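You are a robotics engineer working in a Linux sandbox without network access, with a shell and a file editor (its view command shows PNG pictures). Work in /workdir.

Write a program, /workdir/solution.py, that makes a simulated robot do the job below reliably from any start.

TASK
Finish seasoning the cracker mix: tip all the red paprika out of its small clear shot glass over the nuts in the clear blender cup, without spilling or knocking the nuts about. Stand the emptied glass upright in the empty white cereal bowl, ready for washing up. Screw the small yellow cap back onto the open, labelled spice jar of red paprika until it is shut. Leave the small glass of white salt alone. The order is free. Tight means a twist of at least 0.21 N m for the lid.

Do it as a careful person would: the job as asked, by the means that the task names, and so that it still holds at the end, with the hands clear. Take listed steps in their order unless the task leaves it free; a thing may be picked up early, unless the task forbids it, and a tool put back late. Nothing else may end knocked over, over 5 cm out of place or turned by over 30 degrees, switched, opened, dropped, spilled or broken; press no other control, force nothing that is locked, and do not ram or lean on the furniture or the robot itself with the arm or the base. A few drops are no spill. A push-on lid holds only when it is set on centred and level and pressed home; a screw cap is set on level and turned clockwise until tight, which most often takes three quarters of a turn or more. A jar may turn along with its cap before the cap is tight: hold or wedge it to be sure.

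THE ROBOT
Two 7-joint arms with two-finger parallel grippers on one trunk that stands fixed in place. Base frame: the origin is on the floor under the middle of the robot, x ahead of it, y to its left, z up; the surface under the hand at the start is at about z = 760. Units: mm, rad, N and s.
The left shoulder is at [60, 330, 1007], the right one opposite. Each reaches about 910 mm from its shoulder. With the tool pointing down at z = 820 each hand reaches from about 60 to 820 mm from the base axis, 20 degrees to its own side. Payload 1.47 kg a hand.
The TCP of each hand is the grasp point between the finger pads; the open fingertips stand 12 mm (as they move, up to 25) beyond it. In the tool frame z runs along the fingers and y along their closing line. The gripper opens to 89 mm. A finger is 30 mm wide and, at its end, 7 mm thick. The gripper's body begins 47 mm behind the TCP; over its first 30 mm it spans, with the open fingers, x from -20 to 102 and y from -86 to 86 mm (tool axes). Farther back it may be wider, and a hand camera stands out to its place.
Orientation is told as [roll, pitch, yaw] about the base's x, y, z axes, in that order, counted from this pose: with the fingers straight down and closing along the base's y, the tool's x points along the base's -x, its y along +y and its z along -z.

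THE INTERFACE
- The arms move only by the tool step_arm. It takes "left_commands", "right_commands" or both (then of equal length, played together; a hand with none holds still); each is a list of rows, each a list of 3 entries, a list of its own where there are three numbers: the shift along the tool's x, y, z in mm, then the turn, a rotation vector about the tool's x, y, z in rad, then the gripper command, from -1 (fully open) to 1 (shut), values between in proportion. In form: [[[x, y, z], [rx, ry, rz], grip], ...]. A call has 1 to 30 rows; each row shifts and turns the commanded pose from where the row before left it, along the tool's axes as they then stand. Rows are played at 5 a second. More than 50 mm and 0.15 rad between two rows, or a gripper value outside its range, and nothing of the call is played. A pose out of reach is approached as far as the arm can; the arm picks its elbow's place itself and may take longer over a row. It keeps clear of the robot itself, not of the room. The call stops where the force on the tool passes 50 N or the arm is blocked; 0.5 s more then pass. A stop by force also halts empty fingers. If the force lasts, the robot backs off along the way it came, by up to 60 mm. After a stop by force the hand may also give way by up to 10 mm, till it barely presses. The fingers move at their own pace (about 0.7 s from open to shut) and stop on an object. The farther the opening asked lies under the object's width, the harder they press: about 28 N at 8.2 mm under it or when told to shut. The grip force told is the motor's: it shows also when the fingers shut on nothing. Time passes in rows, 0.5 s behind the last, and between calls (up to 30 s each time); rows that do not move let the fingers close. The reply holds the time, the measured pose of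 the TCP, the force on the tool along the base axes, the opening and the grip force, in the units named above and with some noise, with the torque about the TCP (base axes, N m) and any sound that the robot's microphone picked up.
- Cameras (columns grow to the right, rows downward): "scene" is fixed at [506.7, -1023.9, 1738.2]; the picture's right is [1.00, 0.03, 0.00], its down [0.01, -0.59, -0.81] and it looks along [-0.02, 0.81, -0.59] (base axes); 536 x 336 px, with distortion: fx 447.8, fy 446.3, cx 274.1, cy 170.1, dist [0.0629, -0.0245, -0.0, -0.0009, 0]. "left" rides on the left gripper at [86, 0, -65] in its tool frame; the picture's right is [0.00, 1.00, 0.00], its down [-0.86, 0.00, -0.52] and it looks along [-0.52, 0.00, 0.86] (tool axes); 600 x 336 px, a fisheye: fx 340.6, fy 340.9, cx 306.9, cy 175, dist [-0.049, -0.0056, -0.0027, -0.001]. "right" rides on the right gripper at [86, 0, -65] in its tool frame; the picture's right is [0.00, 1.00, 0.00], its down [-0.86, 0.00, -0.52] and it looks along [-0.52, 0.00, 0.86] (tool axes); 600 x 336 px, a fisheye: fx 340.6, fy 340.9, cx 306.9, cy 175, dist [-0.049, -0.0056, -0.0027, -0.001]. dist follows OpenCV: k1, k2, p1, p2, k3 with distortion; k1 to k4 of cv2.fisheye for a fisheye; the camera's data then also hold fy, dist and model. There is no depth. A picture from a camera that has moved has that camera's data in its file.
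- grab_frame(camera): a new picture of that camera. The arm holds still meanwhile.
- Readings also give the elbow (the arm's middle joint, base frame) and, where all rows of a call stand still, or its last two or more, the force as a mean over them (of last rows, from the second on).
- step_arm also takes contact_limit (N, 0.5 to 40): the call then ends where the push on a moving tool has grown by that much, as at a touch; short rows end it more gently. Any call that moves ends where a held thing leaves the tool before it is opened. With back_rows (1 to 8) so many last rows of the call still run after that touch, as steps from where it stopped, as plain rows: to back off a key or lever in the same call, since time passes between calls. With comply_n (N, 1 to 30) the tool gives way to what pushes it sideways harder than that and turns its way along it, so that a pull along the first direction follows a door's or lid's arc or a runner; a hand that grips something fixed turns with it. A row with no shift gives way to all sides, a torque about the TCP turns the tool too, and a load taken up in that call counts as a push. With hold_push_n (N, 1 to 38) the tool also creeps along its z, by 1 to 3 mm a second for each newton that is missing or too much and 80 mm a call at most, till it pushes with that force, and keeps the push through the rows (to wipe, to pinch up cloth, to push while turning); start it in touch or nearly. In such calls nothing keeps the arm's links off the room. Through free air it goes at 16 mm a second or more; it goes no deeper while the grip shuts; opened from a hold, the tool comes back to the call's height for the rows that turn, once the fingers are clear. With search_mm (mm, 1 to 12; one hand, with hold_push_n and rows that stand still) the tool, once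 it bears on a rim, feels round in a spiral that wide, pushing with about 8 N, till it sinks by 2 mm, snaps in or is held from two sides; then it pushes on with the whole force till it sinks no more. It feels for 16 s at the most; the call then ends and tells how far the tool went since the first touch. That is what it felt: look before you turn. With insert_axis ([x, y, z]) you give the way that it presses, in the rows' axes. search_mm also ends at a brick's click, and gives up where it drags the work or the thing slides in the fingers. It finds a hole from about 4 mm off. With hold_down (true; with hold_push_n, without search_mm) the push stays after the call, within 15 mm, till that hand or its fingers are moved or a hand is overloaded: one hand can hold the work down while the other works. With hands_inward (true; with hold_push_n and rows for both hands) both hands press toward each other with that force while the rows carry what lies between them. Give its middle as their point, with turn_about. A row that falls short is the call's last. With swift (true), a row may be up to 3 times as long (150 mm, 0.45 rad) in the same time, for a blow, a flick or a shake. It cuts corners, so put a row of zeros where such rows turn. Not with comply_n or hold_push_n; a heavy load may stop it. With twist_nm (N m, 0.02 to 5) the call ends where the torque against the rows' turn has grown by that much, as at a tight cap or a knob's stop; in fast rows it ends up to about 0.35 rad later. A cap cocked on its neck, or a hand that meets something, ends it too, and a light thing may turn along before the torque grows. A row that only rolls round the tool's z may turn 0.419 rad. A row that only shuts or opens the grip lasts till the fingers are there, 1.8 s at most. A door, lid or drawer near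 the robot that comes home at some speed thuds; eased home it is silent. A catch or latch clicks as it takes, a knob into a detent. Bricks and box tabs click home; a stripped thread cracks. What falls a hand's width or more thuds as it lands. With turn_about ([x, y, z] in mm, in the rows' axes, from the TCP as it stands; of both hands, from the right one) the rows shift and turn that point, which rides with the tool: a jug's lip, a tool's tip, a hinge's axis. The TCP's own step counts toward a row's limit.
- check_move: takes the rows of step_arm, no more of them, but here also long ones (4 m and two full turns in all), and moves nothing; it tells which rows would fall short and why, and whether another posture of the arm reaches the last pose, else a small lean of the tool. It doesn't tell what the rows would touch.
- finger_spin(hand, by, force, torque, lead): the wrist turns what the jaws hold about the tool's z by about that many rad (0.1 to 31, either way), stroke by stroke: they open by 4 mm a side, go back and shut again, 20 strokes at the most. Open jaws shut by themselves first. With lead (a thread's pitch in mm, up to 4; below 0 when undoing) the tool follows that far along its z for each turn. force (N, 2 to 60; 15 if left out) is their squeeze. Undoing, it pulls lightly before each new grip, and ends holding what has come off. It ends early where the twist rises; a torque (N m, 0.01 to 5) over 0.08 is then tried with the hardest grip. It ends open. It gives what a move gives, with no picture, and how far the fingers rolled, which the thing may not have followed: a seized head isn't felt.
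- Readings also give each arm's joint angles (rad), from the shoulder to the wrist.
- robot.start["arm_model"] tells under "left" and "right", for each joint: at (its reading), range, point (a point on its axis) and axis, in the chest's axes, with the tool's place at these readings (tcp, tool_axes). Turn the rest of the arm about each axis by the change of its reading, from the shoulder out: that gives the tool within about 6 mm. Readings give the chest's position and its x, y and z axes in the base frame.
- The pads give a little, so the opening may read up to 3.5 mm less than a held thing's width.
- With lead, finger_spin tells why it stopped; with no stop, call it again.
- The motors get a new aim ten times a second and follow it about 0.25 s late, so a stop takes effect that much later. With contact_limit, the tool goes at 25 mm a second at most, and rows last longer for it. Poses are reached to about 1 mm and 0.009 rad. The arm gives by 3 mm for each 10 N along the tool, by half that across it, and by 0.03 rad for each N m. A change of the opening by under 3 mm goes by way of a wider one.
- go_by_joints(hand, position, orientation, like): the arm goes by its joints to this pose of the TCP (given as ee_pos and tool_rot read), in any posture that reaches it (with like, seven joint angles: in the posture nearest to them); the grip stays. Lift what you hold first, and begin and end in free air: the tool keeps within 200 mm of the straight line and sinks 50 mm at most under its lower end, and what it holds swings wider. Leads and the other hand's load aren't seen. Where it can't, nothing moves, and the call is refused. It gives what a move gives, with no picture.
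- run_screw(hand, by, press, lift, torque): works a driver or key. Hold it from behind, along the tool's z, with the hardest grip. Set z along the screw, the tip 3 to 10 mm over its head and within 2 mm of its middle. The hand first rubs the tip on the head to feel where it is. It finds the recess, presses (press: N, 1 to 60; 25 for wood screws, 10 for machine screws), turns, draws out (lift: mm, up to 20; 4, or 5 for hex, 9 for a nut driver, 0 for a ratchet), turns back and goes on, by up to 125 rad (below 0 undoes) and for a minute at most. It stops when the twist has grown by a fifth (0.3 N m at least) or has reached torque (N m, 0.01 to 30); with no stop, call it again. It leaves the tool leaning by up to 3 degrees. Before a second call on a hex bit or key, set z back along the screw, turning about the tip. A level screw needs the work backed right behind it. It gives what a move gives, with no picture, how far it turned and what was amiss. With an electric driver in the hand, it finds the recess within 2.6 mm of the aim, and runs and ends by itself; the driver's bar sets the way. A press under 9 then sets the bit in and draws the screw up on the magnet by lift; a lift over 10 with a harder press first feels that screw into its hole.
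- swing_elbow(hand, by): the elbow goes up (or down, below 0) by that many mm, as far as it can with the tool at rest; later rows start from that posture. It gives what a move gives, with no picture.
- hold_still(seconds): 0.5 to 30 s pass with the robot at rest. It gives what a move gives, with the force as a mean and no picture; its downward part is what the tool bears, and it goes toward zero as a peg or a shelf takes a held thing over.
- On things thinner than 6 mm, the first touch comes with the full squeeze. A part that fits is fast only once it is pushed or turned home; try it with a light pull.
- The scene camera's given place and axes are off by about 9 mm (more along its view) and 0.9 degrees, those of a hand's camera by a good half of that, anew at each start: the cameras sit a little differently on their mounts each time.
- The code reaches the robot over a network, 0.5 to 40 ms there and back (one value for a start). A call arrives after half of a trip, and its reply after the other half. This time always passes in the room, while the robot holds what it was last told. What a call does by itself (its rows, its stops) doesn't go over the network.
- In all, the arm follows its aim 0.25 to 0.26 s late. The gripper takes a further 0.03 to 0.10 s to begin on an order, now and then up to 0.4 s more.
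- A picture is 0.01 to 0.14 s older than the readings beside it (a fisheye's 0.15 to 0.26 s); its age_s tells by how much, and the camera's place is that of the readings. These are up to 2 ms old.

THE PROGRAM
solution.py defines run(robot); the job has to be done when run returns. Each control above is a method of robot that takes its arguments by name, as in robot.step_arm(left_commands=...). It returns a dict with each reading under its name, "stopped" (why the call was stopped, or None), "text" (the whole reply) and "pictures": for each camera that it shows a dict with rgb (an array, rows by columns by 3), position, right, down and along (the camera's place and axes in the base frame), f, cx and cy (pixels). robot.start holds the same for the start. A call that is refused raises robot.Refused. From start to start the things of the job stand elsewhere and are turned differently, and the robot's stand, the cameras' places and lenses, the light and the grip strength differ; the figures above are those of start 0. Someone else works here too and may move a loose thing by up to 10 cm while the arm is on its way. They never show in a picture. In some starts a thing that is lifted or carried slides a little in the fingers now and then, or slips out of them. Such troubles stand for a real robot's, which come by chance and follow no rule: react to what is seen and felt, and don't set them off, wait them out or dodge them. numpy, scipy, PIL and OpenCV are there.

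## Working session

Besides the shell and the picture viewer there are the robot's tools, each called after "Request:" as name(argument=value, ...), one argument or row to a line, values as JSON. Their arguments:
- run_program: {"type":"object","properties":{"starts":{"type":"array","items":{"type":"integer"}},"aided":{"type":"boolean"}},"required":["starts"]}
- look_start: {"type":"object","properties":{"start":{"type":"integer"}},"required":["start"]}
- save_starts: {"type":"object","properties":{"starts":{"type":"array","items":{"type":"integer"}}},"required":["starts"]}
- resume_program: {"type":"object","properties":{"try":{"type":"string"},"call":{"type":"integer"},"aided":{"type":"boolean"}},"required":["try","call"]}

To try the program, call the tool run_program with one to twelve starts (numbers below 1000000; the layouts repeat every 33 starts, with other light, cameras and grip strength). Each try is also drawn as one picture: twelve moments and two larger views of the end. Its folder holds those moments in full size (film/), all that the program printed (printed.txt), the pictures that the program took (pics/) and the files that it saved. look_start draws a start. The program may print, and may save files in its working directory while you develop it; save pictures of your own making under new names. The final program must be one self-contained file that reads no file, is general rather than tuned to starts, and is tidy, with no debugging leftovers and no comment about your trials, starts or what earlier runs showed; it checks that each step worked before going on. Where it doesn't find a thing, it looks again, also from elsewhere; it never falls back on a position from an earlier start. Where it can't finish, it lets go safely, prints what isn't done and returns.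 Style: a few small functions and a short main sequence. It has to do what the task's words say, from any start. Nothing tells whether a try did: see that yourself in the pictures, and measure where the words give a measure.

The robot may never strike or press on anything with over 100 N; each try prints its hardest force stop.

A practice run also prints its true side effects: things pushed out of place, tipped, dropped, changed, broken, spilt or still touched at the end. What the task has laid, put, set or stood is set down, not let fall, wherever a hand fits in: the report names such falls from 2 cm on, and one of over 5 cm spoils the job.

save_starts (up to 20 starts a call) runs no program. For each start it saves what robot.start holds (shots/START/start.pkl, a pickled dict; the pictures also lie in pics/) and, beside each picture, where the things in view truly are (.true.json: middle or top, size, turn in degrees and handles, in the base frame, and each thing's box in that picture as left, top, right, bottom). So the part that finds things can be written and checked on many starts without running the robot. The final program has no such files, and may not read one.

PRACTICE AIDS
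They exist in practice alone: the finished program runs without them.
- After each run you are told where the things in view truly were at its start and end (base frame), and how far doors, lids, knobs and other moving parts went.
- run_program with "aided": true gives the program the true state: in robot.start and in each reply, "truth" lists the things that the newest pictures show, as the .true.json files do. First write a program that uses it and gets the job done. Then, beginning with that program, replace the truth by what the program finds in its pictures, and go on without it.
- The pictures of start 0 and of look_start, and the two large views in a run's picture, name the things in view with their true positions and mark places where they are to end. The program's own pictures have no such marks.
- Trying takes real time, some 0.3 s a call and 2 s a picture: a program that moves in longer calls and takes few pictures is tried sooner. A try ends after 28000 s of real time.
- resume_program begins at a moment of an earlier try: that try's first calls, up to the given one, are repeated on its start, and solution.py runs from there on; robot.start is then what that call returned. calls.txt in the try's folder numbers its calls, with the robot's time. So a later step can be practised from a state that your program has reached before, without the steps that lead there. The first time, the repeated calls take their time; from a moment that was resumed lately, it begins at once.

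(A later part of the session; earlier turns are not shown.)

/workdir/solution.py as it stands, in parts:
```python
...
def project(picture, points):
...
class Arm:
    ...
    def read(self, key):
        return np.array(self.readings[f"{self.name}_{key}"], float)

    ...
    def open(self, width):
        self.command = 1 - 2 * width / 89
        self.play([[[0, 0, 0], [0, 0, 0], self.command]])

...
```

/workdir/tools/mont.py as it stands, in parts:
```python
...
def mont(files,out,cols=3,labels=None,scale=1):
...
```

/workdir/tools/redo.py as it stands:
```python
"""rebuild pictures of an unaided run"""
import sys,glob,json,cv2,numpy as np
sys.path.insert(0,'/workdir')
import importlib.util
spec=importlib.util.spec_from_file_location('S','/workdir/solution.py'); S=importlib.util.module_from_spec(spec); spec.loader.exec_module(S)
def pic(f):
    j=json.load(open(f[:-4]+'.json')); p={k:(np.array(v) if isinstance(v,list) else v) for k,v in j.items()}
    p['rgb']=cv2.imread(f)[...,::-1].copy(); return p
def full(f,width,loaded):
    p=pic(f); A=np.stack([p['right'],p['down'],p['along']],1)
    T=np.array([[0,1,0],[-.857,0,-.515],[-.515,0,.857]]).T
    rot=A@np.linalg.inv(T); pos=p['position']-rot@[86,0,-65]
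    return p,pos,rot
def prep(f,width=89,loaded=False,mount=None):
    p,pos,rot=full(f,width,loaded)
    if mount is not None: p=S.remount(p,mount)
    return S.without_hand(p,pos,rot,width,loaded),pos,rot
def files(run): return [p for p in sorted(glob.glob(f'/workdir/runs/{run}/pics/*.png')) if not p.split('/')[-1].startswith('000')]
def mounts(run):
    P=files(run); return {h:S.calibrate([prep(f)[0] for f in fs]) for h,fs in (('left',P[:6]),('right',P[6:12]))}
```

View /workdir/view/a.png

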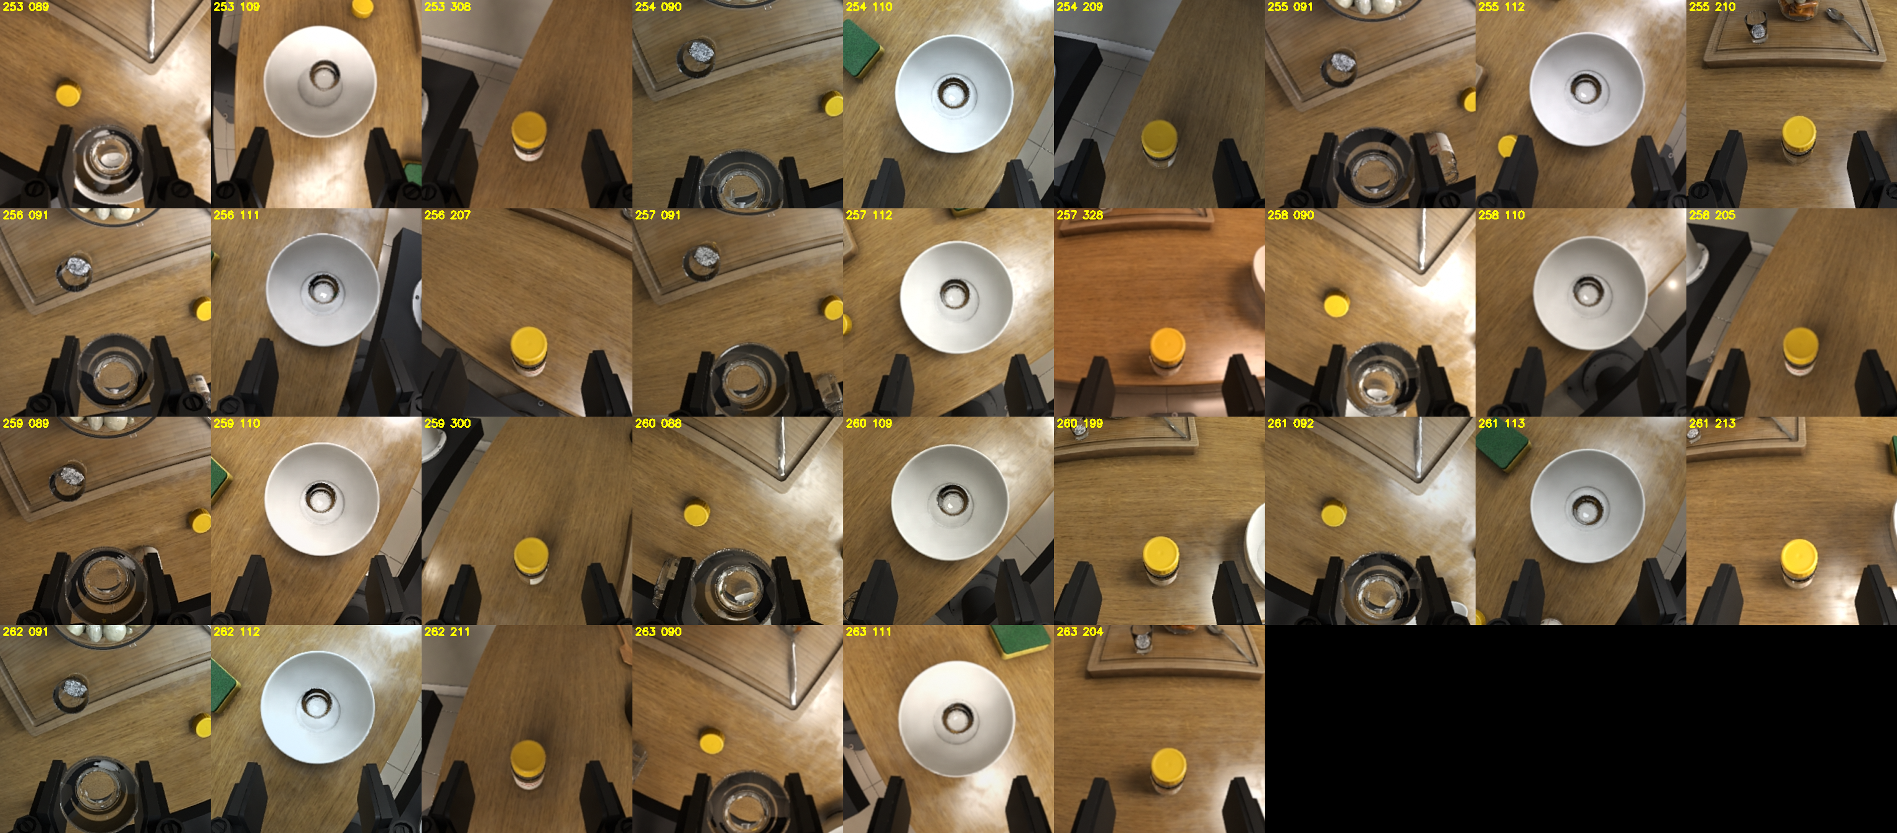

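Request:
run_program(
  starts=[6600,6601,6602,6603,6604,6605,6606,6607,6608,6609,6610],
)

```text
start 6600: the program ran to its end; ended at 273 s after 185 calls; force stops 0; side effects: none; picture: runs/040_start6600/film.png
truly, at the start (base frame, mm): paprika glass middle [894.0, 123.0, 788.0], turned -108.0 degrees; blender cup middle [748.0, 101.0, 838.0], turned -90.0 degrees; bowl top [387.0, -163.0, 768.0], turned -133.0 degrees; spice jar middle [333.0, 167.0, 810.0], turned -51.0 degrees
truly, at the end (base frame, mm): paprika glass middle [386.0, -156.0, 796.0], turned -117.0 degrees; blender cup middle [748.0, 101.0, 838.0], turned -90.0 degrees; bowl top [387.0, -163.0, 768.0], turned -133.0 degrees; spice jar middle [334.0, 166.0, 810.0], turned -52.0 degrees; lid middle [334.0, 166.0, 855.0], turned 80.0 degrees; blender beater middle [660.0, 520.0, 788.0], turned to -0.0 degrees (shut 0.0, open 360.0)
truly, parts that move: blender beater turns from 0 (shut) to 360 (open) degrees: -0 at the start, -0 to -0 on the way, -0 at the end; blender switch turns from 0 (shut) to 60 (open) degrees: 0 at the start, 0 to 0 on the way, 0 at the end; pulse button slides from 0 (shut) to 3 (open) mm: -0 at the start, -0 to -0 on the way, -0 at the end
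Done

start 6601: the program ran to its end; ended at 274 s after 185 calls; force stops 0; side effects: none; picture: runs/040_start6601/film.png
truly, at the start (base frame, mm): paprika glass middle [662.0, 289.0, 816.0], turned 32.0 degrees; blender cup middle [698.0, 151.0, 838.0], turned -90.0 degrees; bowl top [436.0, -64.0, 768.0], turned 113.0 degrees; spice jar middle [495.0, 187.0, 810.0], turned 161.0 degrees; cereal bowl middle [436.0, -64.0, 794.0], turned 113.0 degrees
truly, at the end (base frame, mm): paprika glass middle [437.0, -63.0, 796.0], turned 59.0 degrees; blender cup middle [698.0, 151.0, 838.0], turned -90.0 degrees; bowl top [436.0, -64.0, 768.0], turned 113.0 degrees; spice jar middle [496.0, 185.0, 810.0], turned 162.0 degrees; blender beater middle [610.0, 570.0, 788.0], turned to -0.0 degrees (shut 0.0, open 360.0); black blender lid middle [610.0, 570.0, 783.0], turned -70.0 degrees
truly, parts that move: blender beater turns from 0 (shut) to 360 (open) degrees: -0 at the start, -0 to -0 on the way, -0 at the end; dehydrator heat dial turns from 0 (shut) to 300 (open) degrees: 0 at the start, 0 to 0 on the way, 0 at the end
Done

start 6602: the program ran to its end; ended at 276 s after 184 calls; force stops 0; side effects: none; picture: runs/040_start6602/film.png
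truly, at the start (base frame, mm): paprika glass middle [791.0, 97.0, 816.0], turned -115.0 degrees; blender cup middle [698.0, 51.0, 838.0], turned -90.0 degrees; bowl top [361.0, -394.0, 768.0], turned -33.0 degrees; spice jar middle [315.0, 142.0, 810.0], turned 162.0 degrees; lid middle [470.0, -30.0, 769.0], turned -90.0 degrees; cereal bowl middle [361.0, -394.0, 794.0], turned -33.0 degrees
truly, at the end (base frame, mm): paprika glass middle [360.0, -395.0, 796.0], turned -108.0 degrees; blender cup middle [698.0, 51.0, 838.0], turned -90.0 degrees; bowl top [361.0, -394.0, 768.0], turned -33.0 degrees; spice jar middle [315.0, 141.0, 810.0], turned 162.0 degrees; cereal bowl middle [361.0, -394.0, 794.0], turned -33.0 degrees; blender beater middle [610.0, 470.0, 788.0], turned to -0.0 degrees (shut 0.0, open 360.0); black blender lid middle [610.0, 470.0, 783.0], turned -70.0 degrees; wooden spatula middle [570.0, 740.0, 766.0], turned -82.0 degrees; sponge middle [575.0, -335.0, 776.0]
truly, parts that move: blender beater turns from 0 (shut) to 360 (open) degrees: -0 at the start, -0 to -0 on the way, -0 at the end; pulse button slides from 0 (shut) to 3 (open) mm: -0 at the start, -0 to -0 on the way, -0 at the end; blender switch turns from 0 (shut) to 60 (open) degrees: 0 at the start, 0 to 0 on the way, 0 at the end
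Done

start 6603: the program ran to its end; ended at 275 s after 178 calls; force stops 0; side effects: none; picture: runs/040_start6603/film.png
truly, at the start (base frame, mm): paprika glass middle [689.0, 152.0, 816.0], turned 9.0 degrees; blender cup middle [698.0, 51.0, 838.0], turned -90.0 degrees; bowl top [377.0, -360.0, 768.0], turned 19.0 degrees; spice jar middle [300.0, 71.0, 810.0], turned 60.0 degrees; cereal bowl middle [377.0, -360.0, 794.0], turned 19.0 degrees; lid middle [470.0, -30.0, 769.0], turned -90.0 degrees
truly, at the end (base frame, mm): paprika glass middle [383.0, -358.0, 796.0], turned 18.0 degrees; blender cup middle [698.0, 51.0, 838.0], turned -90.0 degrees; bowl top [377.0, -360.0, 768.0], turned 19.0 degrees; spice jar middle [300.0, 70.0, 810.0], turned 59.0 degrees; cereal bowl middle [377.0, -360.0, 794.0], turned 19.0 degrees; blender beater middle [610.0, 470.0, 788.0], turned to -0.0 degrees (shut 0.0, open 360.0); black blender lid middle [610.0, 470.0, 783.0], turned -70.0 degrees; wooden spatula middle [570.0, 740.0, 766.0], turned -82.0 degrees; sponge middle [575.0, -335.0, 776.0]
truly, parts that move: blender beater turns from 0 (shut) to 360 (open) degrees: -0 at the start, -0 to -0 on the way, -0 at the end
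Done

start 6604: the program ran to its end; ended at 280 s after 182 calls; force stops 0; side effects: none; picture: runs/040_start6604/film.png
truly, at the start (base frame, mm): paprika glass middle [835.0, 145.0, 816.0], turned -15.0 degrees; blender cup middle [748.0, 51.0, 838.0], turned -90.0 degrees; bowl top [389.0, -234.0, 768.0], turned -39.0 degrees; spice jar middle [487.0, 257.0, 810.0], turned 2.0 degrees; cereal bowl middle [389.0, -234.0, 794.0], turned -39.0 degrees; lid middle [520.0, -30.0, 769.0], turned -90.0 degrees
truly, at the end (base frame, mm): paprika glass middle [388.0, -234.0, 796.0], turned -27.0 degrees; blender cup middle [748.0, 51.0, 838.0], turned -90.0 degrees; bowl top [389.0, -234.0, 768.0], turned -39.0 degrees; spice jar middle [486.0, 257.0, 810.0], turned 2.0 degrees; lid middle [486.0, 257.0, 855.0], turned 85.0 degrees; cereal bowl middle [389.0, -234.0, 794.0], turned -39.0 degrees
truly, parts that move: blender beater turns from 0 (shut) to 360 (open) degrees: -0 at the start, -0 to -0 on the way, -0 at the end; pulse button slides from 0 (shut) to 3 (open) mm: -0 at the start, -0 to -0 on the way, -0 at the end; blender switch turns from 0 (shut) to 60 (open) degrees: 0 at the start, 0 to 0 on the way, 0 at the end
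Done

start 6605: the program ran to its end; ended at 274 s after 179 calls; force stops 0; side effects: none; picture: runs/040_start6605/film.png
truly, at the start (base frame, mm): paprika glass middle [759.0, -26.0, 816.0], turned -7.0 degrees; blender cup middle [698.0, 101.0, 838.0], turned -90.0 degrees; bowl top [386.0, -327.0, 768.0], turned -101.0 degrees; spice jar middle [300.0, 328.0, 810.0], turned -157.0 degrees
truly, at the end (base frame, mm): paprika glass middle [383.0, -327.0, 796.0], turned 46.0 degrees; blender cup middle [698.0, 101.0, 838.0], turned -90.0 degrees; bowl top [386.0, -327.0, 768.0], turned -101.0 degrees; spice jar middle [299.0, 328.0, 810.0], turned -157.0 degrees; lid middle [299.0, 328.0, 855.0], turned -175.0 degrees; cereal bowl middle [386.0, -327.0, 794.0], turned -101.0 degrees; blender beater middle [610.0, 520.0, 788.0], turned to -0.0 degrees (shut 0.0, open 360.0); black blender lid middle [610.0, 520.0, 783.0], turned -70.0 degrees
truly, parts that move: blender beater turns from 0 (shut) to 360 (open) degrees: -0 at the start, -0 to -0 on the way, -0 at the end; dehydrator heat dial turns from 0 (shut) to 300 (open) degrees: 0 at the start, 0 to 0 on the way, 0 at the end; pulse button slides from 0 (shut) to 3 (open) mm: -0 at the start, -0 to -0 on the way, -0 at the end; blender switch turns from 0 (shut) to 60 (open) degrees: 0 at the start, 0 to 0 on the way, 0 at the end; blender drive turns from 0 (shut) to 360 (open) degrees: 0 at the start, 0 to 0 on the way, 0 at the end
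Done

start 6606: the program ran to its end; ended at 271 s after 180 calls; force stops 0; side effects: none; picture: runs/040_start6606/film.png
truly, at the start (base frame, mm): paprika glass middle [848.0, 86.0, 788.0], turned 138.0 degrees; blender cup middle [698.0, 51.0, 838.0], turned -90.0 degrees; bowl top [336.0, -184.0, 768.0], turned -30.0 degrees; spice jar middle [409.0, 233.0, 810.0], turned 47.0 degrees; cereal bowl middle [336.0, -184.0, 794.0], turned -30.0 degrees; lid middle [470.0, -30.0, 769.0], turned -90.0 degrees
truly, at the end (base frame, mm): paprika glass middle [334.0, -179.0, 796.0], turned 142.0 degrees; blender cup middle [698.0, 51.0, 838.0], turned -90.0 degrees; bowl top [336.0, -184.0, 768.0], turned -30.0 degrees; spice jar middle [409.0, 233.0, 810.0], turned 47.0 degrees; lid middle [409.0, 233.0, 855.0], turned -175.0 degrees; blender beater middle [610.0, 470.0, 788.0], turned to -0.0 degrees (shut 0.0, open 360.0); black blender lid middle [610.0, 470.0, 783.0], turned -70.0 degrees; wooden spatula middle [570.0, 740.0, 766.0], turned -82.0 degrees; sponge middle [575.0, -335.0, 776.0]
truly, parts that move: blender beater turns from 0 (shut) to 360 (open) degrees: -0 at the start, -0 to -0 on the way, -0 at the end; kitchen scale tare button slides from 0 (shut) to 2 (open) mm: -0 at the start, -0 to -0 on the way, -0 at the end; pulse button slides from 0 (shut) to 3 (open) mm: -0 at the start, -0 to -0 on the way, -0 at the end; blender switch turns from 0 (shut) to 60 (open) degrees: 0 at the start, 0 to 0 on the way, 0 at the end
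Done

start 6607: the program ran to its end; ended at 272 s after 180 calls; force stops 0; side effects: none; picture: runs/040_start6607/film.png
truly, at the start (base frame, mm): paprika glass middle [717.0, -55.0, 816.0], turned 85.0 degrees; blender cup middle [648.0, 51.0, 838.0], turned -90.0 degrees; bowl top [393.0, -168.0, 768.0], turned 87.0 degrees; spice jar middle [421.0, 73.0, 810.0], turned -128.0 degrees; cereal bowl middle [393.0, -168.0, 794.0], turned 87.0 degrees; lid middle [420.0, -30.0, 769.0], turned -90.0 degrees
truly, at the end (base frame, mm): paprika glass middle [394.0, -169.0, 796.0], turned 134.0 degrees; blender cup middle [648.0, 51.0, 838.0], turned -90.0 degrees; bowl top [393.0, -168.0, 768.0], turned 87.0 degrees; spice jar middle [421.0, 71.0, 810.0], turned -130.0 degrees; blender beater middle [560.0, 470.0, 788.0], turned to -0.0 degrees (shut 0.0, open 360.0); black blender lid middle [560.0, 470.0, 783.0], turned -70.0 degrees; wooden spatula middle [520.0, 740.0, 766.0], turned -82.0 degrees; sponge middle [525.0, -335.0, 776.0]; pulse button middle [667.0, 583.0, 804.0], slid to -0.0 (shut 0.0, open 3.0); blender switch middle [659.0, 627.0, 804.0], turned to 0.0 degrees (shut 0.0, open 60.0)
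truly, parts that move: blender beater turns from 0 (shut) to 360 (open) degrees: -0 at the start, -0 to -0 on the way, -0 at the end; pulse button slides from 0 (shut) to 3 (open) mm: -0 at the start, -0 to -0 on the way, -0 at the end; blender switch turns from 0 (shut) to 60 (open) degrees: 0 at the start, 0 to 0 on the way, 0 at the end; dehydrator heat dial turns from 0 (shut) to 300 (open) degrees: 0 at the start, 0 to 0 on the way, 0 at the end
Done

start 6608: the program ran to its end; ended at 273 s after 178 calls; force stops 0; side effects: none; picture: runs/040_start6608/film.png
truly, at the start (base frame, mm): paprika glass middle [895.0, -47.0, 788.0], turned 76.0 degrees; blender cup middle [748.0, 51.0, 838.0], turned -90.0 degrees; bowl top [407.0, -284.0, 768.0], turned -49.0 degrees; spice jar middle [466.0, 330.0, 810.0], turned 170.0 degrees
truly, at the end (base frame, mm): paprika glass middle [407.0, -282.0, 796.0], turned 129.0 degrees; blender cup middle [748.0, 51.0, 838.0], turned -90.0 degrees; bowl top [407.0, -284.0, 768.0], turned -49.0 degrees; spice jar middle [467.0, 330.0, 810.0], turned 168.0 degrees; lid middle [467.0, 330.0, 855.0], turned 165.0 degrees; cereal bowl middle [407.0, -284.0, 794.0], turned -49.0 degrees
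truly, parts that move: blender beater turns from 0 (shut) to 360 (open) degrees: -0 at the start, -0 to -0 on the way, -0 at the end; pulse button slides from 0 (shut) to 3 (open) mm: -0 at the start, -0 to -0 on the way, -0 at the end; blender switch turns from 0 (shut) to 60 (open) degrees: 0 at the start, 0 to 0 on the way, 0 at the end
Done

start 6609: the program ran to its end; ended at 278 s after 183 calls; force stops 0; side effects: none; picture: runs/040_start6609/film.png
truly, at the start (base frame, mm): paprika glass middle [755.0, 2.0, 816.0], turned 106.0 degrees; blender cup middle [698.0, 101.0, 838.0], turned -90.0 degrees; bowl top [396.0, -202.0, 768.0], turned -54.0 degrees; spice jar middle [306.0, -19.0, 810.0], turned 16.0 degrees; cereal bowl middle [396.0, -202.0, 794.0], turned -54.0 degrees
truly, at the end (base frame, mm): paprika glass middle [398.0, -200.0, 796.0], turned -22.0 degrees; blender cup middle [698.0, 101.0, 838.0], turned -90.0 degrees; bowl top [396.0, -202.0, 768.0], turned -54.0 degrees; spice jar middle [305.0, -20.0, 810.0], turned 14.0 degrees; blender beater middle [610.0, 520.0, 788.0], turned to -0.0 degrees (shut 0.0, open 360.0); black blender lid middle [610.0, 520.0, 783.0], turned -70.0 degrees
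truly, parts that move: blender beater turns from 0 (shut) to 360 (open) degrees: -0 at the start, -0 to -0 on the way, -0 at the end; dehydrator heat dial turns from 0 (shut) to 300 (open) degrees: 0 at the start, 0 to 0 on the way, 0 at the end; dehydrator door turns from 0 (shut) to 125 (open) degrees: 0 at the start, 0 to 0 on the way, 0 at the end
Done

start 6610: the program ran to its end; ended at 271 s after 182 calls; force stops 0; side effects: none; picture: runs/040_start6610/film.png
truly, at the start (base frame, mm): paprika glass middle [742.0, 191.0, 816.0], turned 156.0 degrees; blender cup middle [698.0, 101.0, 838.0], turned -90.0 degrees; bowl top [352.0, -255.0, 768.0], turned 14.0 degrees; spice jar middle [361.0, -20.0, 810.0], turned 63.0 degrees; cereal bowl middle [352.0, -255.0, 794.0], turned 14.0 degrees
truly, at the end (base frame, mm): paprika glass middle [352.0, -253.0, 796.0], turned -173.0 degrees; blender cup middle [698.0, 101.0, 838.0], turned -90.0 degrees; bowl top [352.0, -255.0, 768.0], turned 14.0 degrees; spice jar middle [361.0, -21.0, 810.0], turned 63.0 degrees; cereal bowl middle [352.0, -255.0, 794.0], turned 14.0 degrees; blender beater middle [610.0, 520.0, 788.0], turned to -0.0 degrees (shut 0.0, open 360.0); black blender lid middle [610.0, 520.0, 783.0], turned -70.0 degrees
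truly, parts that move: blender beater turns from 0 (shut) to 360 (open) degrees: -0 at the start, -0 to -0 on the way, -0 at the end; dehydrator heat dial turns from 0 (shut) to 300 (open) degrees: 0 at the start, 0 to 0 on the way, 0 at the end; dehydrator door turns from 0 (shut) to 125 (open) degrees: 0 at the start, 0 to 0 on the way, 0 at the end
Done
```

Request:
run_program(
  starts=[6611,6612,6613,6614,6615,6616,6617,6618,6619,6620,6621],
)

```text
start 6611: the program ran to its end; ended at 282 s after 189 calls; force stops 0; side effects: none; picture: runs/041_start6611/film.png
truly, at the start (base frame, mm): paprika glass middle [719.0, 285.0, 816.0], turned 102.0 degrees; blender cup middle [648.0, 151.0, 838.0], turned -90.0 degrees; bowl top [315.0, -261.0, 768.0], turned 19.0 degrees; spice jar middle [257.0, 224.0, 810.0], turned -121.0 degrees
truly, at the end (base frame, mm): paprika glass middle [318.0, -257.0, 796.0], turned 70.0 degrees; blender cup middle [648.0, 151.0, 838.0], turned -90.0 degrees; bowl top [315.0, -261.0, 768.0], turned 19.0 degrees; spice jar middle [258.0, 224.0, 810.0], turned -122.0 degrees; salt glass middle [569.0, 226.0, 816.0], turned -90.0 degrees; lid middle [258.0, 224.0, 855.0], turned 106.0 degrees; macadamia nut middle [653.0, 186.0, 864.0], turned 174.0 degrees; macadamia nut middle [672.0, 181.0, 861.0], turned -33.0 degrees; macadamia nut middle [671.0, 157.0, 868.0], turned -2.0 degrees; macadamia nut middle [653.0, 133.0, 862.0], turned 31.0 degrees; macadamia nut middle [638.0, 118.0, 862.0], turned 97.0 degrees; macadamia nut middle [672.0, 140.0, 868.0], turned -2.0 degrees; macadamia nut middle [654.0, 114.0, 871.0], turned 178.0 degrees; macadamia nut middle [674.0, 119.0, 870.0], turned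 41.0 degrees; blender beater middle [560.0, 570.0, 788.0], turned to -0.0 degrees (shut 0.0, open 360.0); black blender lid middle [560.0, 570.0, 783.0], turned -70.0 degrees
truly, parts that move: blender beater turns from 0 (shut) to 360 (open) degrees: -0 at the start, -0 to -0 on the way, -0 at the end; dehydrator heat dial turns from 0 (shut) to 300 (open) degrees: 0 at the start, 0 to 0 on the way, 0 at the end; blender switch turns from 0 (shut) to 60 (open) degrees: 0 at the start, 0 to 0 on the way, 0 at the end; pulse button slides from 0 (shut) to 3 (open) mm: -0 at the start, -0 to -0 on the way, -0 at the end
Done

start 6612: the program ran to its end; ended at 278 s after 184 calls; force stops 0; side effects: none; picture: runs/041_start6612/film.png
truly, at the start (base frame, mm): paprika glass middle [797.0, 73.0, 788.0], turned 69.0 degrees; blender cup middle [648.0, 101.0, 838.0], turned -90.0 degrees; bowl top [355.0, -361.0, 768.0], turned -67.0 degrees; spice jar middle [452.0, 139.0, 810.0], turned -68.0 degrees; salt glass middle [569.0, 176.0, 816.0], turned -90.0 degrees; macadamia nut middle [641.0, 106.0, 860.0], turned 30.0 degrees; macadamia nut middle [653.0, 136.0, 864.0], turned 174.0 degrees; lid middle [420.0, 20.0, 769.0], turned -90.0 degrees; macadamia nut middle [638.0, 69.0, 862.0], turned 95.0 degrees; macadamia nut middle [658.0, 118.0, 861.0], turned 39.0 degrees; macadamia nut middle [652.0, 84.0, 862.0], turned 25.0 degrees; macadamia nut middle [654.0, 64.0, 871.0], turned 177.0 degrees
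truly, at the end (base frame, mm): paprika glass middle [358.0, -360.0, 796.0], turned 74.0 degrees; blender cup middle [648.0, 101.0, 838.0], turned -90.0 degrees; bowl top [355.0, -361.0, 768.0], turned -67.0 degrees; spice jar middle [453.0, 139.0, 810.0], turned -68.0 degrees; cereal bowl middle [355.0, -361.0, 794.0], turned -67.0 degrees; blender beater middle [560.0, 520.0, 788.0], turned to -0.0 degrees (shut 0.0, open 360.0); black blender lid middle [560.0, 520.0, 783.0], turned -70.0 degrees; wooden spatula middle [520.0, 790.0, 766.0], turned -82.0 degrees; sponge middle [525.0, -285.0, 776.0]
truly, parts that move: blender beater turns from 0 (shut) to 360 (open) degrees: -0 at the start, -0 to -0 on the way, -0 at the end; dehydrator heat dial turns from 0 (shut) to 300 (open) degrees: 0 at the start, 0 to 0 on the way, 0 at the end; dehydrator door turns from 0 (shut) to 125 (open) degrees: 0 at the start, 0 to 0 on the way, 0 at the end; pulse button slides from 0 (shut) to 3 (open) mm: -0 at the start, -0 to -0 on the way, -0 at the end; blender switch turns from 0 (shut) to 60 (open) degrees: 0 at the start, 0 to 0 on the way, 0 at the end
Done

start 6613: the program ran to its end; ended at 273 s after 183 calls; force stops 0; side effects: none; picture: runs/041_start6613/film.png
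truly, at the start (base frame, mm): paprika glass middle [716.0, -51.0, 816.0], turned -23.0 degrees; blender cup middle [648.0, 51.0, 838.0], turned -90.0 degrees; bowl top [336.0, -430.0, 768.0], turned 123.0 degrees; spice jar middle [362.0, 190.0, 810.0], turned 115.0 degrees
truly, at the end (base frame, mm): paprika glass middle [342.0, -429.0, 796.0], turned -16.0 degrees; blender cup middle [648.0, 51.0, 838.0], turned -90.0 degrees; bowl top [336.0, -430.0, 768.0], turned 123.0 degrees; spice jar middle [362.0, 189.0, 810.0], turned 114.0 degrees; cereal bowl middle [336.0, -430.0, 794.0], turned 123.0 degrees; blender beater middle [560.0, 470.0, 788.0], turned to -0.0 degrees (shut 0.0, open 360.0); black blender lid middle [560.0, 470.0, 783.0], turned -70.0 degrees; lid middle [362.0, 189.0, 855.0], turned 92.0 degrees; wooden spatula middle [520.0, 740.0, 766.0], turned -82.0 degrees; sponge middle [525.0, -335.0, 776.0]; pulse button middle [667.0, 583.0, 804.0], slid to -0.0 (shut 0.0, open 3.0); blender switch middle [659.0, 627.0, 804.0], turned to 0.0 degrees (shut 0.0, open 60.0)
truly, parts that move: blender beater turns from 0 (shut) to 360 (open) degrees: -0 at the start, -0 to -0 on the way, -0 at the end; pulse button slides from 0 (shut) to 3 (open) mm: -0 at the start, -0 to -0 on the way, -0 at the end; blender switch turns from 0 (shut) to 60 (open) degrees: 0 at the start, 0 to 0 on the way, 0 at the end
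Done

start 6614: the program ran to its end; ended at 281 s after 182 calls; force stops 0; side effects: none; picture: runs/041_start6614/film.png
truly, at the start (base frame, mm): paprika glass middle [789.0, -81.0, 816.0], turned 81.0 degrees; blender cup middle [698.0, 51.0, 838.0], turned -90.0 degrees; bowl top [377.0, -179.0, 768.0], turned 124.0 degrees; spice jar middle [286.0, -2.0, 810.0], turned -105.0 degrees; cereal bowl middle [377.0, -179.0, 794.0], turned 124.0 degrees
truly, at the end (base frame, mm): paprika glass middle [373.0, -176.0, 796.0], turned 141.0 degrees; blender cup middle [698.0, 51.0, 838.0], turned -90.0 degrees; bowl top [377.0, -179.0, 768.0], turned 124.0 degrees; spice jar middle [286.0, -3.0, 810.0], turned -106.0 degrees; blender beater middle [610.0, 470.0, 788.0], turned to -0.0 degrees (shut 0.0, open 360.0); black blender lid middle [610.0, 470.0, 783.0], turned -70.0 degrees; wooden spatula middle [570.0, 740.0, 766.0], turned -82.0 degrees; sponge middle [575.0, -335.0, 776.0]
truly, parts that move: blender beater turns from 0 (shut) to 360 (open) degrees: -0 at the start, -0 to -0 on the way, -0 at the end; dehydrator heat dial turns from 0 (shut) to 300 (open) degrees: 0 at the start, 0 to 0 on the way, 0 at the end
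Done

start 6615: the program ran to its end; ended at 273 s after 179 calls; force stops 0; side effects: none; picture: runs/041_start6615/film.png
truly, at the start (base frame, mm): paprika glass middle [724.0, 218.0, 816.0], turned 18.0 degrees; blender cup middle [698.0, 101.0, 838.0], turned -90.0 degrees; bowl top [351.0, -280.0, 768.0], turned -127.0 degrees; spice jar middle [414.0, 186.0, 810.0], turned 116.0 degrees; lid middle [470.0, 20.0, 769.0], turned -90.0 degrees; cereal bowl middle [351.0, -280.0, 794.0], turned -127.0 degrees
truly, at the end (base frame, mm): paprika glass middle [352.0, -279.0, 796.0], turned 10.0 degrees; blender cup middle [698.0, 101.0, 838.0], turned -90.0 degrees; bowl top [351.0, -280.0, 768.0], turned -127.0 degrees; spice jar middle [414.0, 185.0, 810.0], turned 114.0 degrees; cereal bowl middle [351.0, -280.0, 794.0], turned -127.0 degrees; blender beater middle [610.0, 520.0, 788.0], turned to -0.0 degrees (shut 0.0, open 360.0); black blender lid middle [610.0, 520.0, 783.0], turned -70.0 degrees; lid middle [414.0, 185.0, 855.0], turned 74.0 degrees
truly, parts that move: blender beater turns from 0 (shut) to 360 (open) degrees: -0 at the start, -0 to -0 on the way, -0 at the end; dehydrator heat dial turns from 0 (shut) to 300 (open) degrees: 0 at the start, 0 to 0 on the way, 0 at the end; pulse button slides from 0 (shut) to 3 (open) mm: -0 at the start, -0 to -0 on the way, -0 at the end; blender switch turns from 0 (shut) to 60 (open) degrees: 0 at the start, 0 to 0 on the way, 0 at the end
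Done

start 6616: the program ran to its end; ended at 277 s after 183 calls; force stops 0; side effects: none; picture: runs/041_start6616/film.png
truly, at the start (base frame, mm): paprika glass middle [897.0, -48.0, 788.0], turned 126.0 degrees; blender cup middle [748.0, 51.0, 838.0], turned -90.0 degrees; bowl top [437.0, -351.0, 768.0], turned 124.0 degrees; spice jar middle [459.0, 268.0, 810.0], turned -107.0 degrees; cereal bowl middle [437.0, -351.0, 794.0], turned 124.0 degrees; lid middle [520.0, -30.0, 769.0], turned -90.0 degrees
truly, at the end (base frame, mm): paprika glass middle [441.0, -349.0, 796.0], turned 44.0 degrees; blender cup middle [748.0, 51.0, 838.0], turned -90.0 degrees; bowl top [437.0, -351.0, 768.0], turned 124.0 degrees; spice jar middle [461.0, 268.0, 810.0], turned -108.0 degrees; cereal bowl middle [437.0, -351.0, 794.0], turned 124.0 degrees; lid middle [461.0, 268.0, 855.0], turned 177.0 degrees
truly, parts that move: blender beater turns from 0 (shut) to 360 (open) degrees: -0 at the start, -0 to -0 on the way, -0 at the end; pulse button slides from 0 (shut) to 3 (open) mm: -0 at the start, -0 to -0 on the way, -0 at the end; blender switch turns from 0 (shut) to 60 (open) degrees: 0 at the start, 0 to 0 on the way, 0 at the end
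Done

start 6617: the program ran to its end; ended at 274 s after 177 calls; force stops 0; side effects: none; picture: runs/041_start6617/film.png
truly, at the start (base frame, mm): paprika glass middle [773.0, 221.0, 816.0], turned 93.0 degrees; blender cup middle [748.0, 101.0, 838.0], turned -90.0 degrees; bowl top [432.0, -322.0, 768.0], turned 14.0 degrees; spice jar middle [415.0, 250.0, 810.0], turned -70.0 degrees; lid middle [520.0, 20.0, 769.0], turned -90.0 degrees
truly, at the end (base frame, mm): paprika glass middle [433.0, -323.0, 796.0], turned 94.0 degrees; blender cup middle [748.0, 101.0, 838.0], turned -90.0 degrees; bowl top [432.0, -322.0, 768.0], turned 14.0 degrees; spice jar middle [414.0, 250.0, 810.0], turned -68.0 degrees; lid middle [414.0, 250.0, 855.0], turned 87.0 degrees; cereal bowl middle [432.0, -322.0, 794.0], turned 14.0 degrees; blender beater middle [660.0, 520.0, 788.0], turned to -0.0 degrees (shut 0.0, open 360.0)
truly, parts that move: blender beater turns from 0 (shut) to 360 (open) degrees: -0 at the start, -0 to -0 on the way, -0 at the end; blender switch turns from 0 (shut) to 60 (open) degrees: 0 at the start, 0 to 0 on the way, 0 at the end; pulse button slides from 0 (shut) to 3 (open) mm: -0 at the start, -0 to -0 on the way, -0 at the end
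Done

start 6618: the program ran to its end; ended at 271 s after 177 calls; force stops 0; side effects: none; picture: runs/041_start6618/film.png
truly, at the start (base frame, mm): paprika glass middle [833.0, -21.0, 816.0], turned -72.0 degrees; blender cup middle [748.0, 101.0, 838.0], turned -90.0 degrees; bowl top [393.0, -133.0, 768.0], turned -9.0 degrees; spice jar middle [325.0, 258.0, 810.0], turned 179.0 degrees
truly, at the end (base frame, mm): paprika glass middle [389.0, -133.0, 796.0], turned -14.0 degrees; blender cup middle [748.0, 101.0, 838.0], turned -90.0 degrees; bowl top [393.0, -133.0, 768.0], turned -9.0 degrees; spice jar middle [325.0, 258.0, 810.0], turned 179.0 degrees; lid middle [325.0, 258.0, 855.0], turned -174.0 degrees; blender beater middle [660.0, 520.0, 788.0], turned to -0.0 degrees (shut 0.0, open 360.0)
truly, parts that move: blender beater turns from 0 (shut) to 360 (open) degrees: -0 at the start, -0 to -0 on the way, -0 at the end; blender switch turns from 0 (shut) to 60 (open) degrees: 0 at the start, 0 to 0 on the way, 0 at the end; pulse button slides from 0 (shut) to 3 (open) mm: -0 at the start, -0 to -0 on the way, -0 at the end
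Done

start 6619: the program ran to its end; ended at 276 s after 179 calls; force stops 0; side effects: none; picture: runs/041_start6619/film.png
truly, at the start (base frame, mm): paprika glass middle [761.0, -66.0, 816.0], turned 52.0 degrees; blender cup middle [698.0, 51.0, 838.0], turned -90.0 degrees; bowl top [403.0, -249.0, 768.0], turned 101.0 degrees; spice jar middle [311.0, 39.0, 810.0], turned 50.0 degrees
truly, at the end (base frame, mm): paprika glass middle [403.0, -247.0, 796.0], turned -41.0 degrees; blender cup middle [698.0, 51.0, 838.0], turned -90.0 degrees; bowl top [403.0, -249.0, 768.0], turned 101.0 degrees; spice jar middle [311.0, 38.0, 810.0], turned 49.0 degrees; blender beater middle [610.0, 470.0, 788.0], turned to -0.0 degrees (shut 0.0, open 360.0); black blender lid middle [610.0, 470.0, 783.0], turned -70.0 degrees; cereal bowl middle [403.0, -249.0, 794.0], turned 101.0 degrees; wooden spatula middle [570.0, 740.0, 766.0], turned -82.0 degrees; sponge middle [575.0, -335.0, 776.0]
truly, parts that move: blender beater turns from 0 (shut) to 360 (open) degrees: -0 at the start, -0 to -0 on the way, -0 at the end
Done

start 6620: the program ran to its end; ended at 271 s after 177 calls; force stops 0; side effects: none; picture: runs/041_start6620/film.png
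truly, at the start (base frame, mm): paprika glass middle [848.0, -14.0, 788.0], turned 159.0 degrees; blender cup middle [698.0, 101.0, 838.0], turned -90.0 degrees; bowl top [356.0, -117.0, 768.0], turned 82.0 degrees; spice jar middle [281.0, 117.0, 810.0], turned 62.0 degrees; cereal bowl middle [356.0, -117.0, 794.0], turned 82.0 degrees
truly, at the end (base frame, mm): paprika glass middle [358.0, -116.0, 796.0], turned 109.0 degrees; blender cup middle [698.0, 101.0, 838.0], turned -90.0 degrees; bowl top [356.0, -117.0, 768.0], turned 82.0 degrees; spice jar middle [281.0, 115.0, 810.0], turned 61.0 degrees; blender beater middle [610.0, 520.0, 788.0], turned to -0.0 degrees (shut 0.0, open 360.0); black blender lid middle [610.0, 520.0, 783.0], turned -70.0 degrees
truly, parts that move: blender beater turns from 0 (shut) to 360 (open) degrees: -0 at the start, -0 to -0 on the way, -0 at the end; dehydrator heat dial turns from 0 (shut) to 300 (open) degrees: 0 at the start, 0 to 0 on the way, 0 at the end
Done

start 6621: the program ran to its end; ended at 267 s after 179 calls; force stops 0; side effects: none; picture: runs/041_start6621/film.png
truly, at the start (base frame, mm): paprika glass middle [758.0, -8.0, 816.0], turned -159.0 degrees; blender cup middle [698.0, 101.0, 838.0], turned -90.0 degrees; bowl top [370.0, -229.0, 768.0], turned -91.0 degrees; spice jar middle [396.0, 114.0, 810.0], turned -14.0 degrees; lid middle [470.0, 20.0, 769.0], turned -90.0 degrees; macadamia nut middle [668.0, 103.0, 867.0], turned 6.0 degrees; macadamia nut middle [674.0, 119.0, 865.0], turned 160.0 degrees; macadamia nut middle [670.0, 79.0, 861.0], turned 117.0 degrees; salt glass middle [619.0, 176.0, 816.0], turned -90.0 degrees; macadamia nut middle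 [682.0, 89.0, 859.0], turned 166.0 degrees; macadamia nut middle [691.0, 106.0, 860.0], turned 30.0 degrees; macadamia nut middle [688.0, 68.0, 862.0], turned 95.0 degrees; macadamia nut middle [692.0, 123.0, 854.0], turned 9.0 degrees
truly, at the end (base frame, mm): paprika glass middle [372.0, -228.0, 796.0], turned -108.0 degrees; blender cup middle [698.0, 101.0, 838.0], turned -90.0 degrees; bowl top [370.0, -229.0, 768.0], turned -91.0 degrees; spice jar middle [396.0, 114.0, 810.0], turned -14.0 degrees; blender beater middle [610.0, 520.0, 788.0], turned to -0.0 degrees (shut 0.0, open 360.0); black blender lid middle [610.0, 520.0, 783.0], turned -70.0 degrees; cereal bowl middle [370.0, -229.0, 794.0], turned -91.0 degrees
truly, parts that move: blender beater turns from 0 (shut) to 360 (open) degrees: -0 at the start, -0 to -0 on the way, -0 at the end; dehydrator heat dial turns from 0 (shut) to 300 (open) degrees: 0 at the start, 0 to 0 on the way, 0 at the end
Done
```

```bash
cd /workdir; cmp solution.py runs/041_start6621/solution.py && cmp solution.py runs/039_start253/solution.py && echo identical; grep -niE "note\(|truth|pickle|SCORES|dev_|trial|start [0-9]|imread|np\.load" solution.py; python3 - <<'E'
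import ast,re
s=open('/workdir/solution.py').read(); t=ast.parse(s)
names=[n.name for n in ast.walk(t) if isinstance(n,(ast.FunctionDef,ast.ClassDef))]+[x.id for n in t.body if isinstance(n,ast.Assign) for x in ast.walk(n.targets[0]) if isinstance(x,ast.Name)]
print('unused:',[n for n in names if len(re.findall(r'\b'+n+r'\b',s))<2])
E
python3 - <<'E'
import sys,glob,cv2,numpy as np
sys.path.insert(0,'/workdir/tools'); from mont import mont
import redo; from redo import S
ims=[];lab=[]
for d in sorted(glob.glob('/workdir/runs/04[01]_*')):
    P=[p for p in sorted(glob.glob(d+'/pics/*.png')) if not p.split('/')[-1].startswith('000')]
    for k in (18,22,len(P)-1):
        ims.append(cv2.imread(P[k])[:,130:470]); lab.append(d[-4:])
mont(ims,'/workdir/view/a.png',12,lab,0.44)
ims=[];lab=[]
for run,cup in (('039_start253',(698,101,870)),('039_start257',(748,101,870)),('039_start259',(698,101,870))):
    P=redo.files(run)
    for part,name in ((P[:12],'before'),(P[27:45],'after')):
        best=min(part,key=lambda f:np.hypot(*(redo.pic(f)['position'][:2]-cup[:2])))
        p=redo.pic(best); q=S.project(p,np.array(cup,float)); im=cv2.getRectSubPix(p['rgb'][...,::-1].copy(),(170,170),(float(q[0]),float(q[1])))
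        ims.append(cv2.resize(im,(300,300),interpolation=cv2.INTER_CUBIC)); lab.append(run[-3:]+' '+name)
mont(ims,'/workdir/view/b.png',6,lab)
E
```

```text
identical
316:    def scores(slides):
330:        best = slides[np.concatenate([scores(part) for part in np.array_split(slides, 20)]).argmax()]
unused: ['run', '__init__']
```

View /workdir/view/a.png

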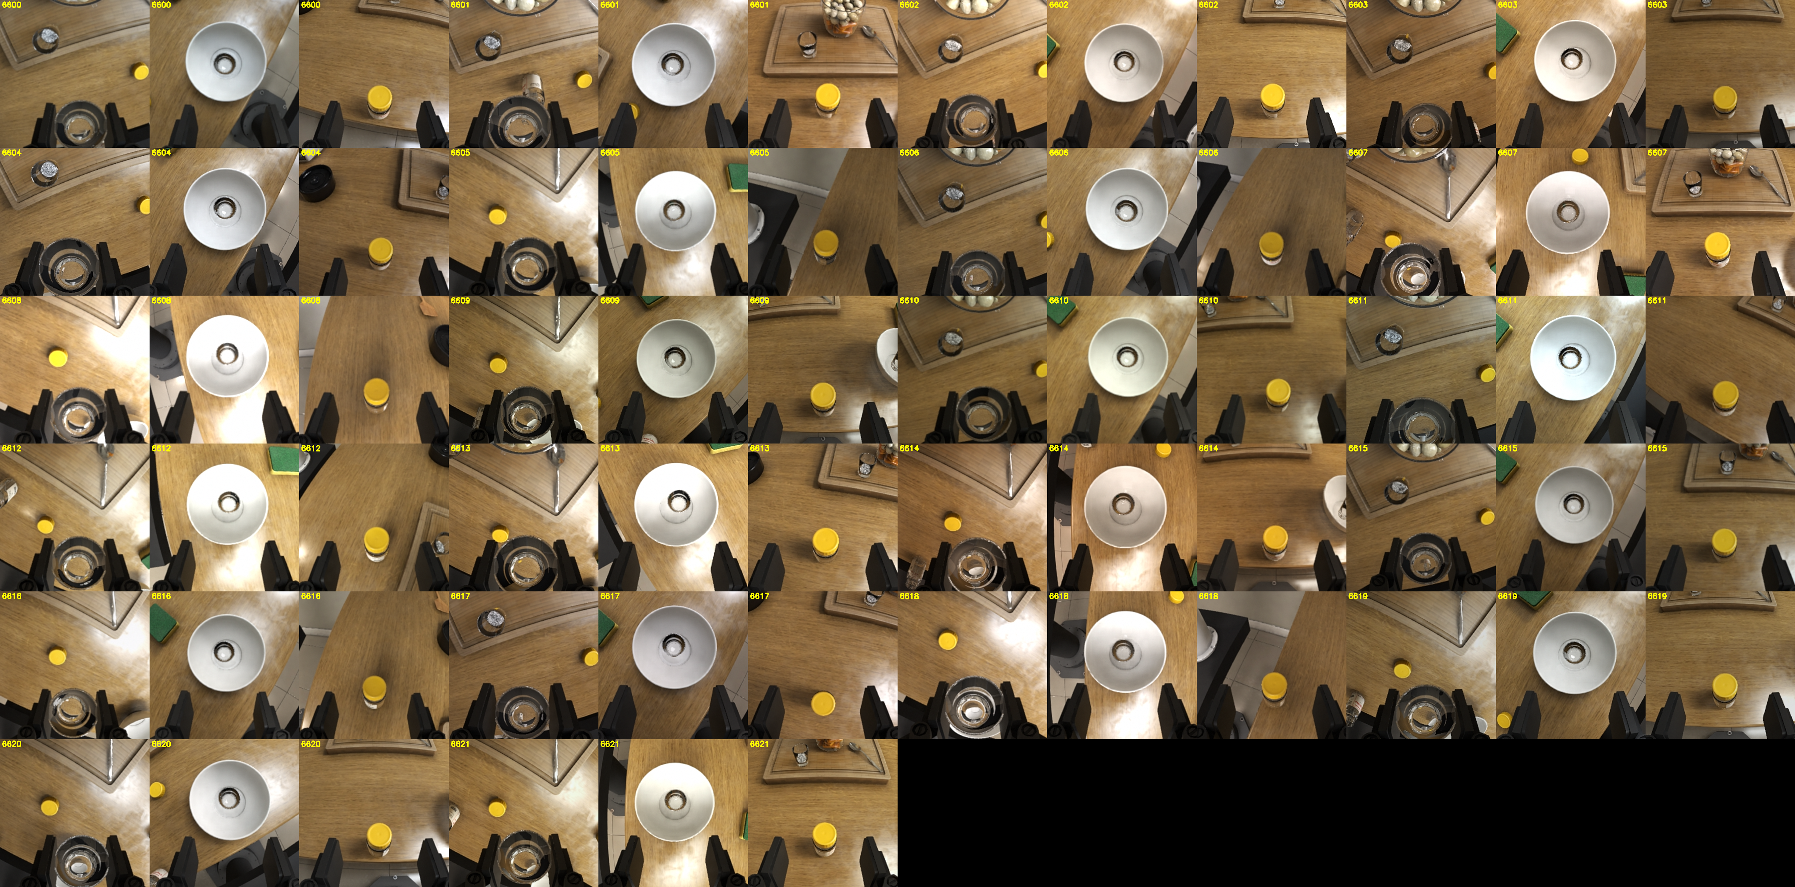

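View /workdir/view/b.png

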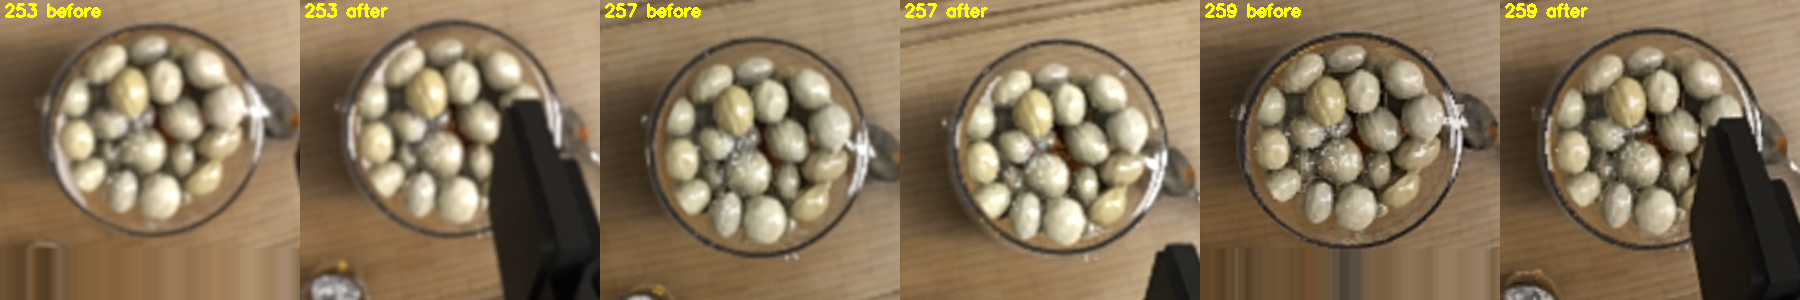

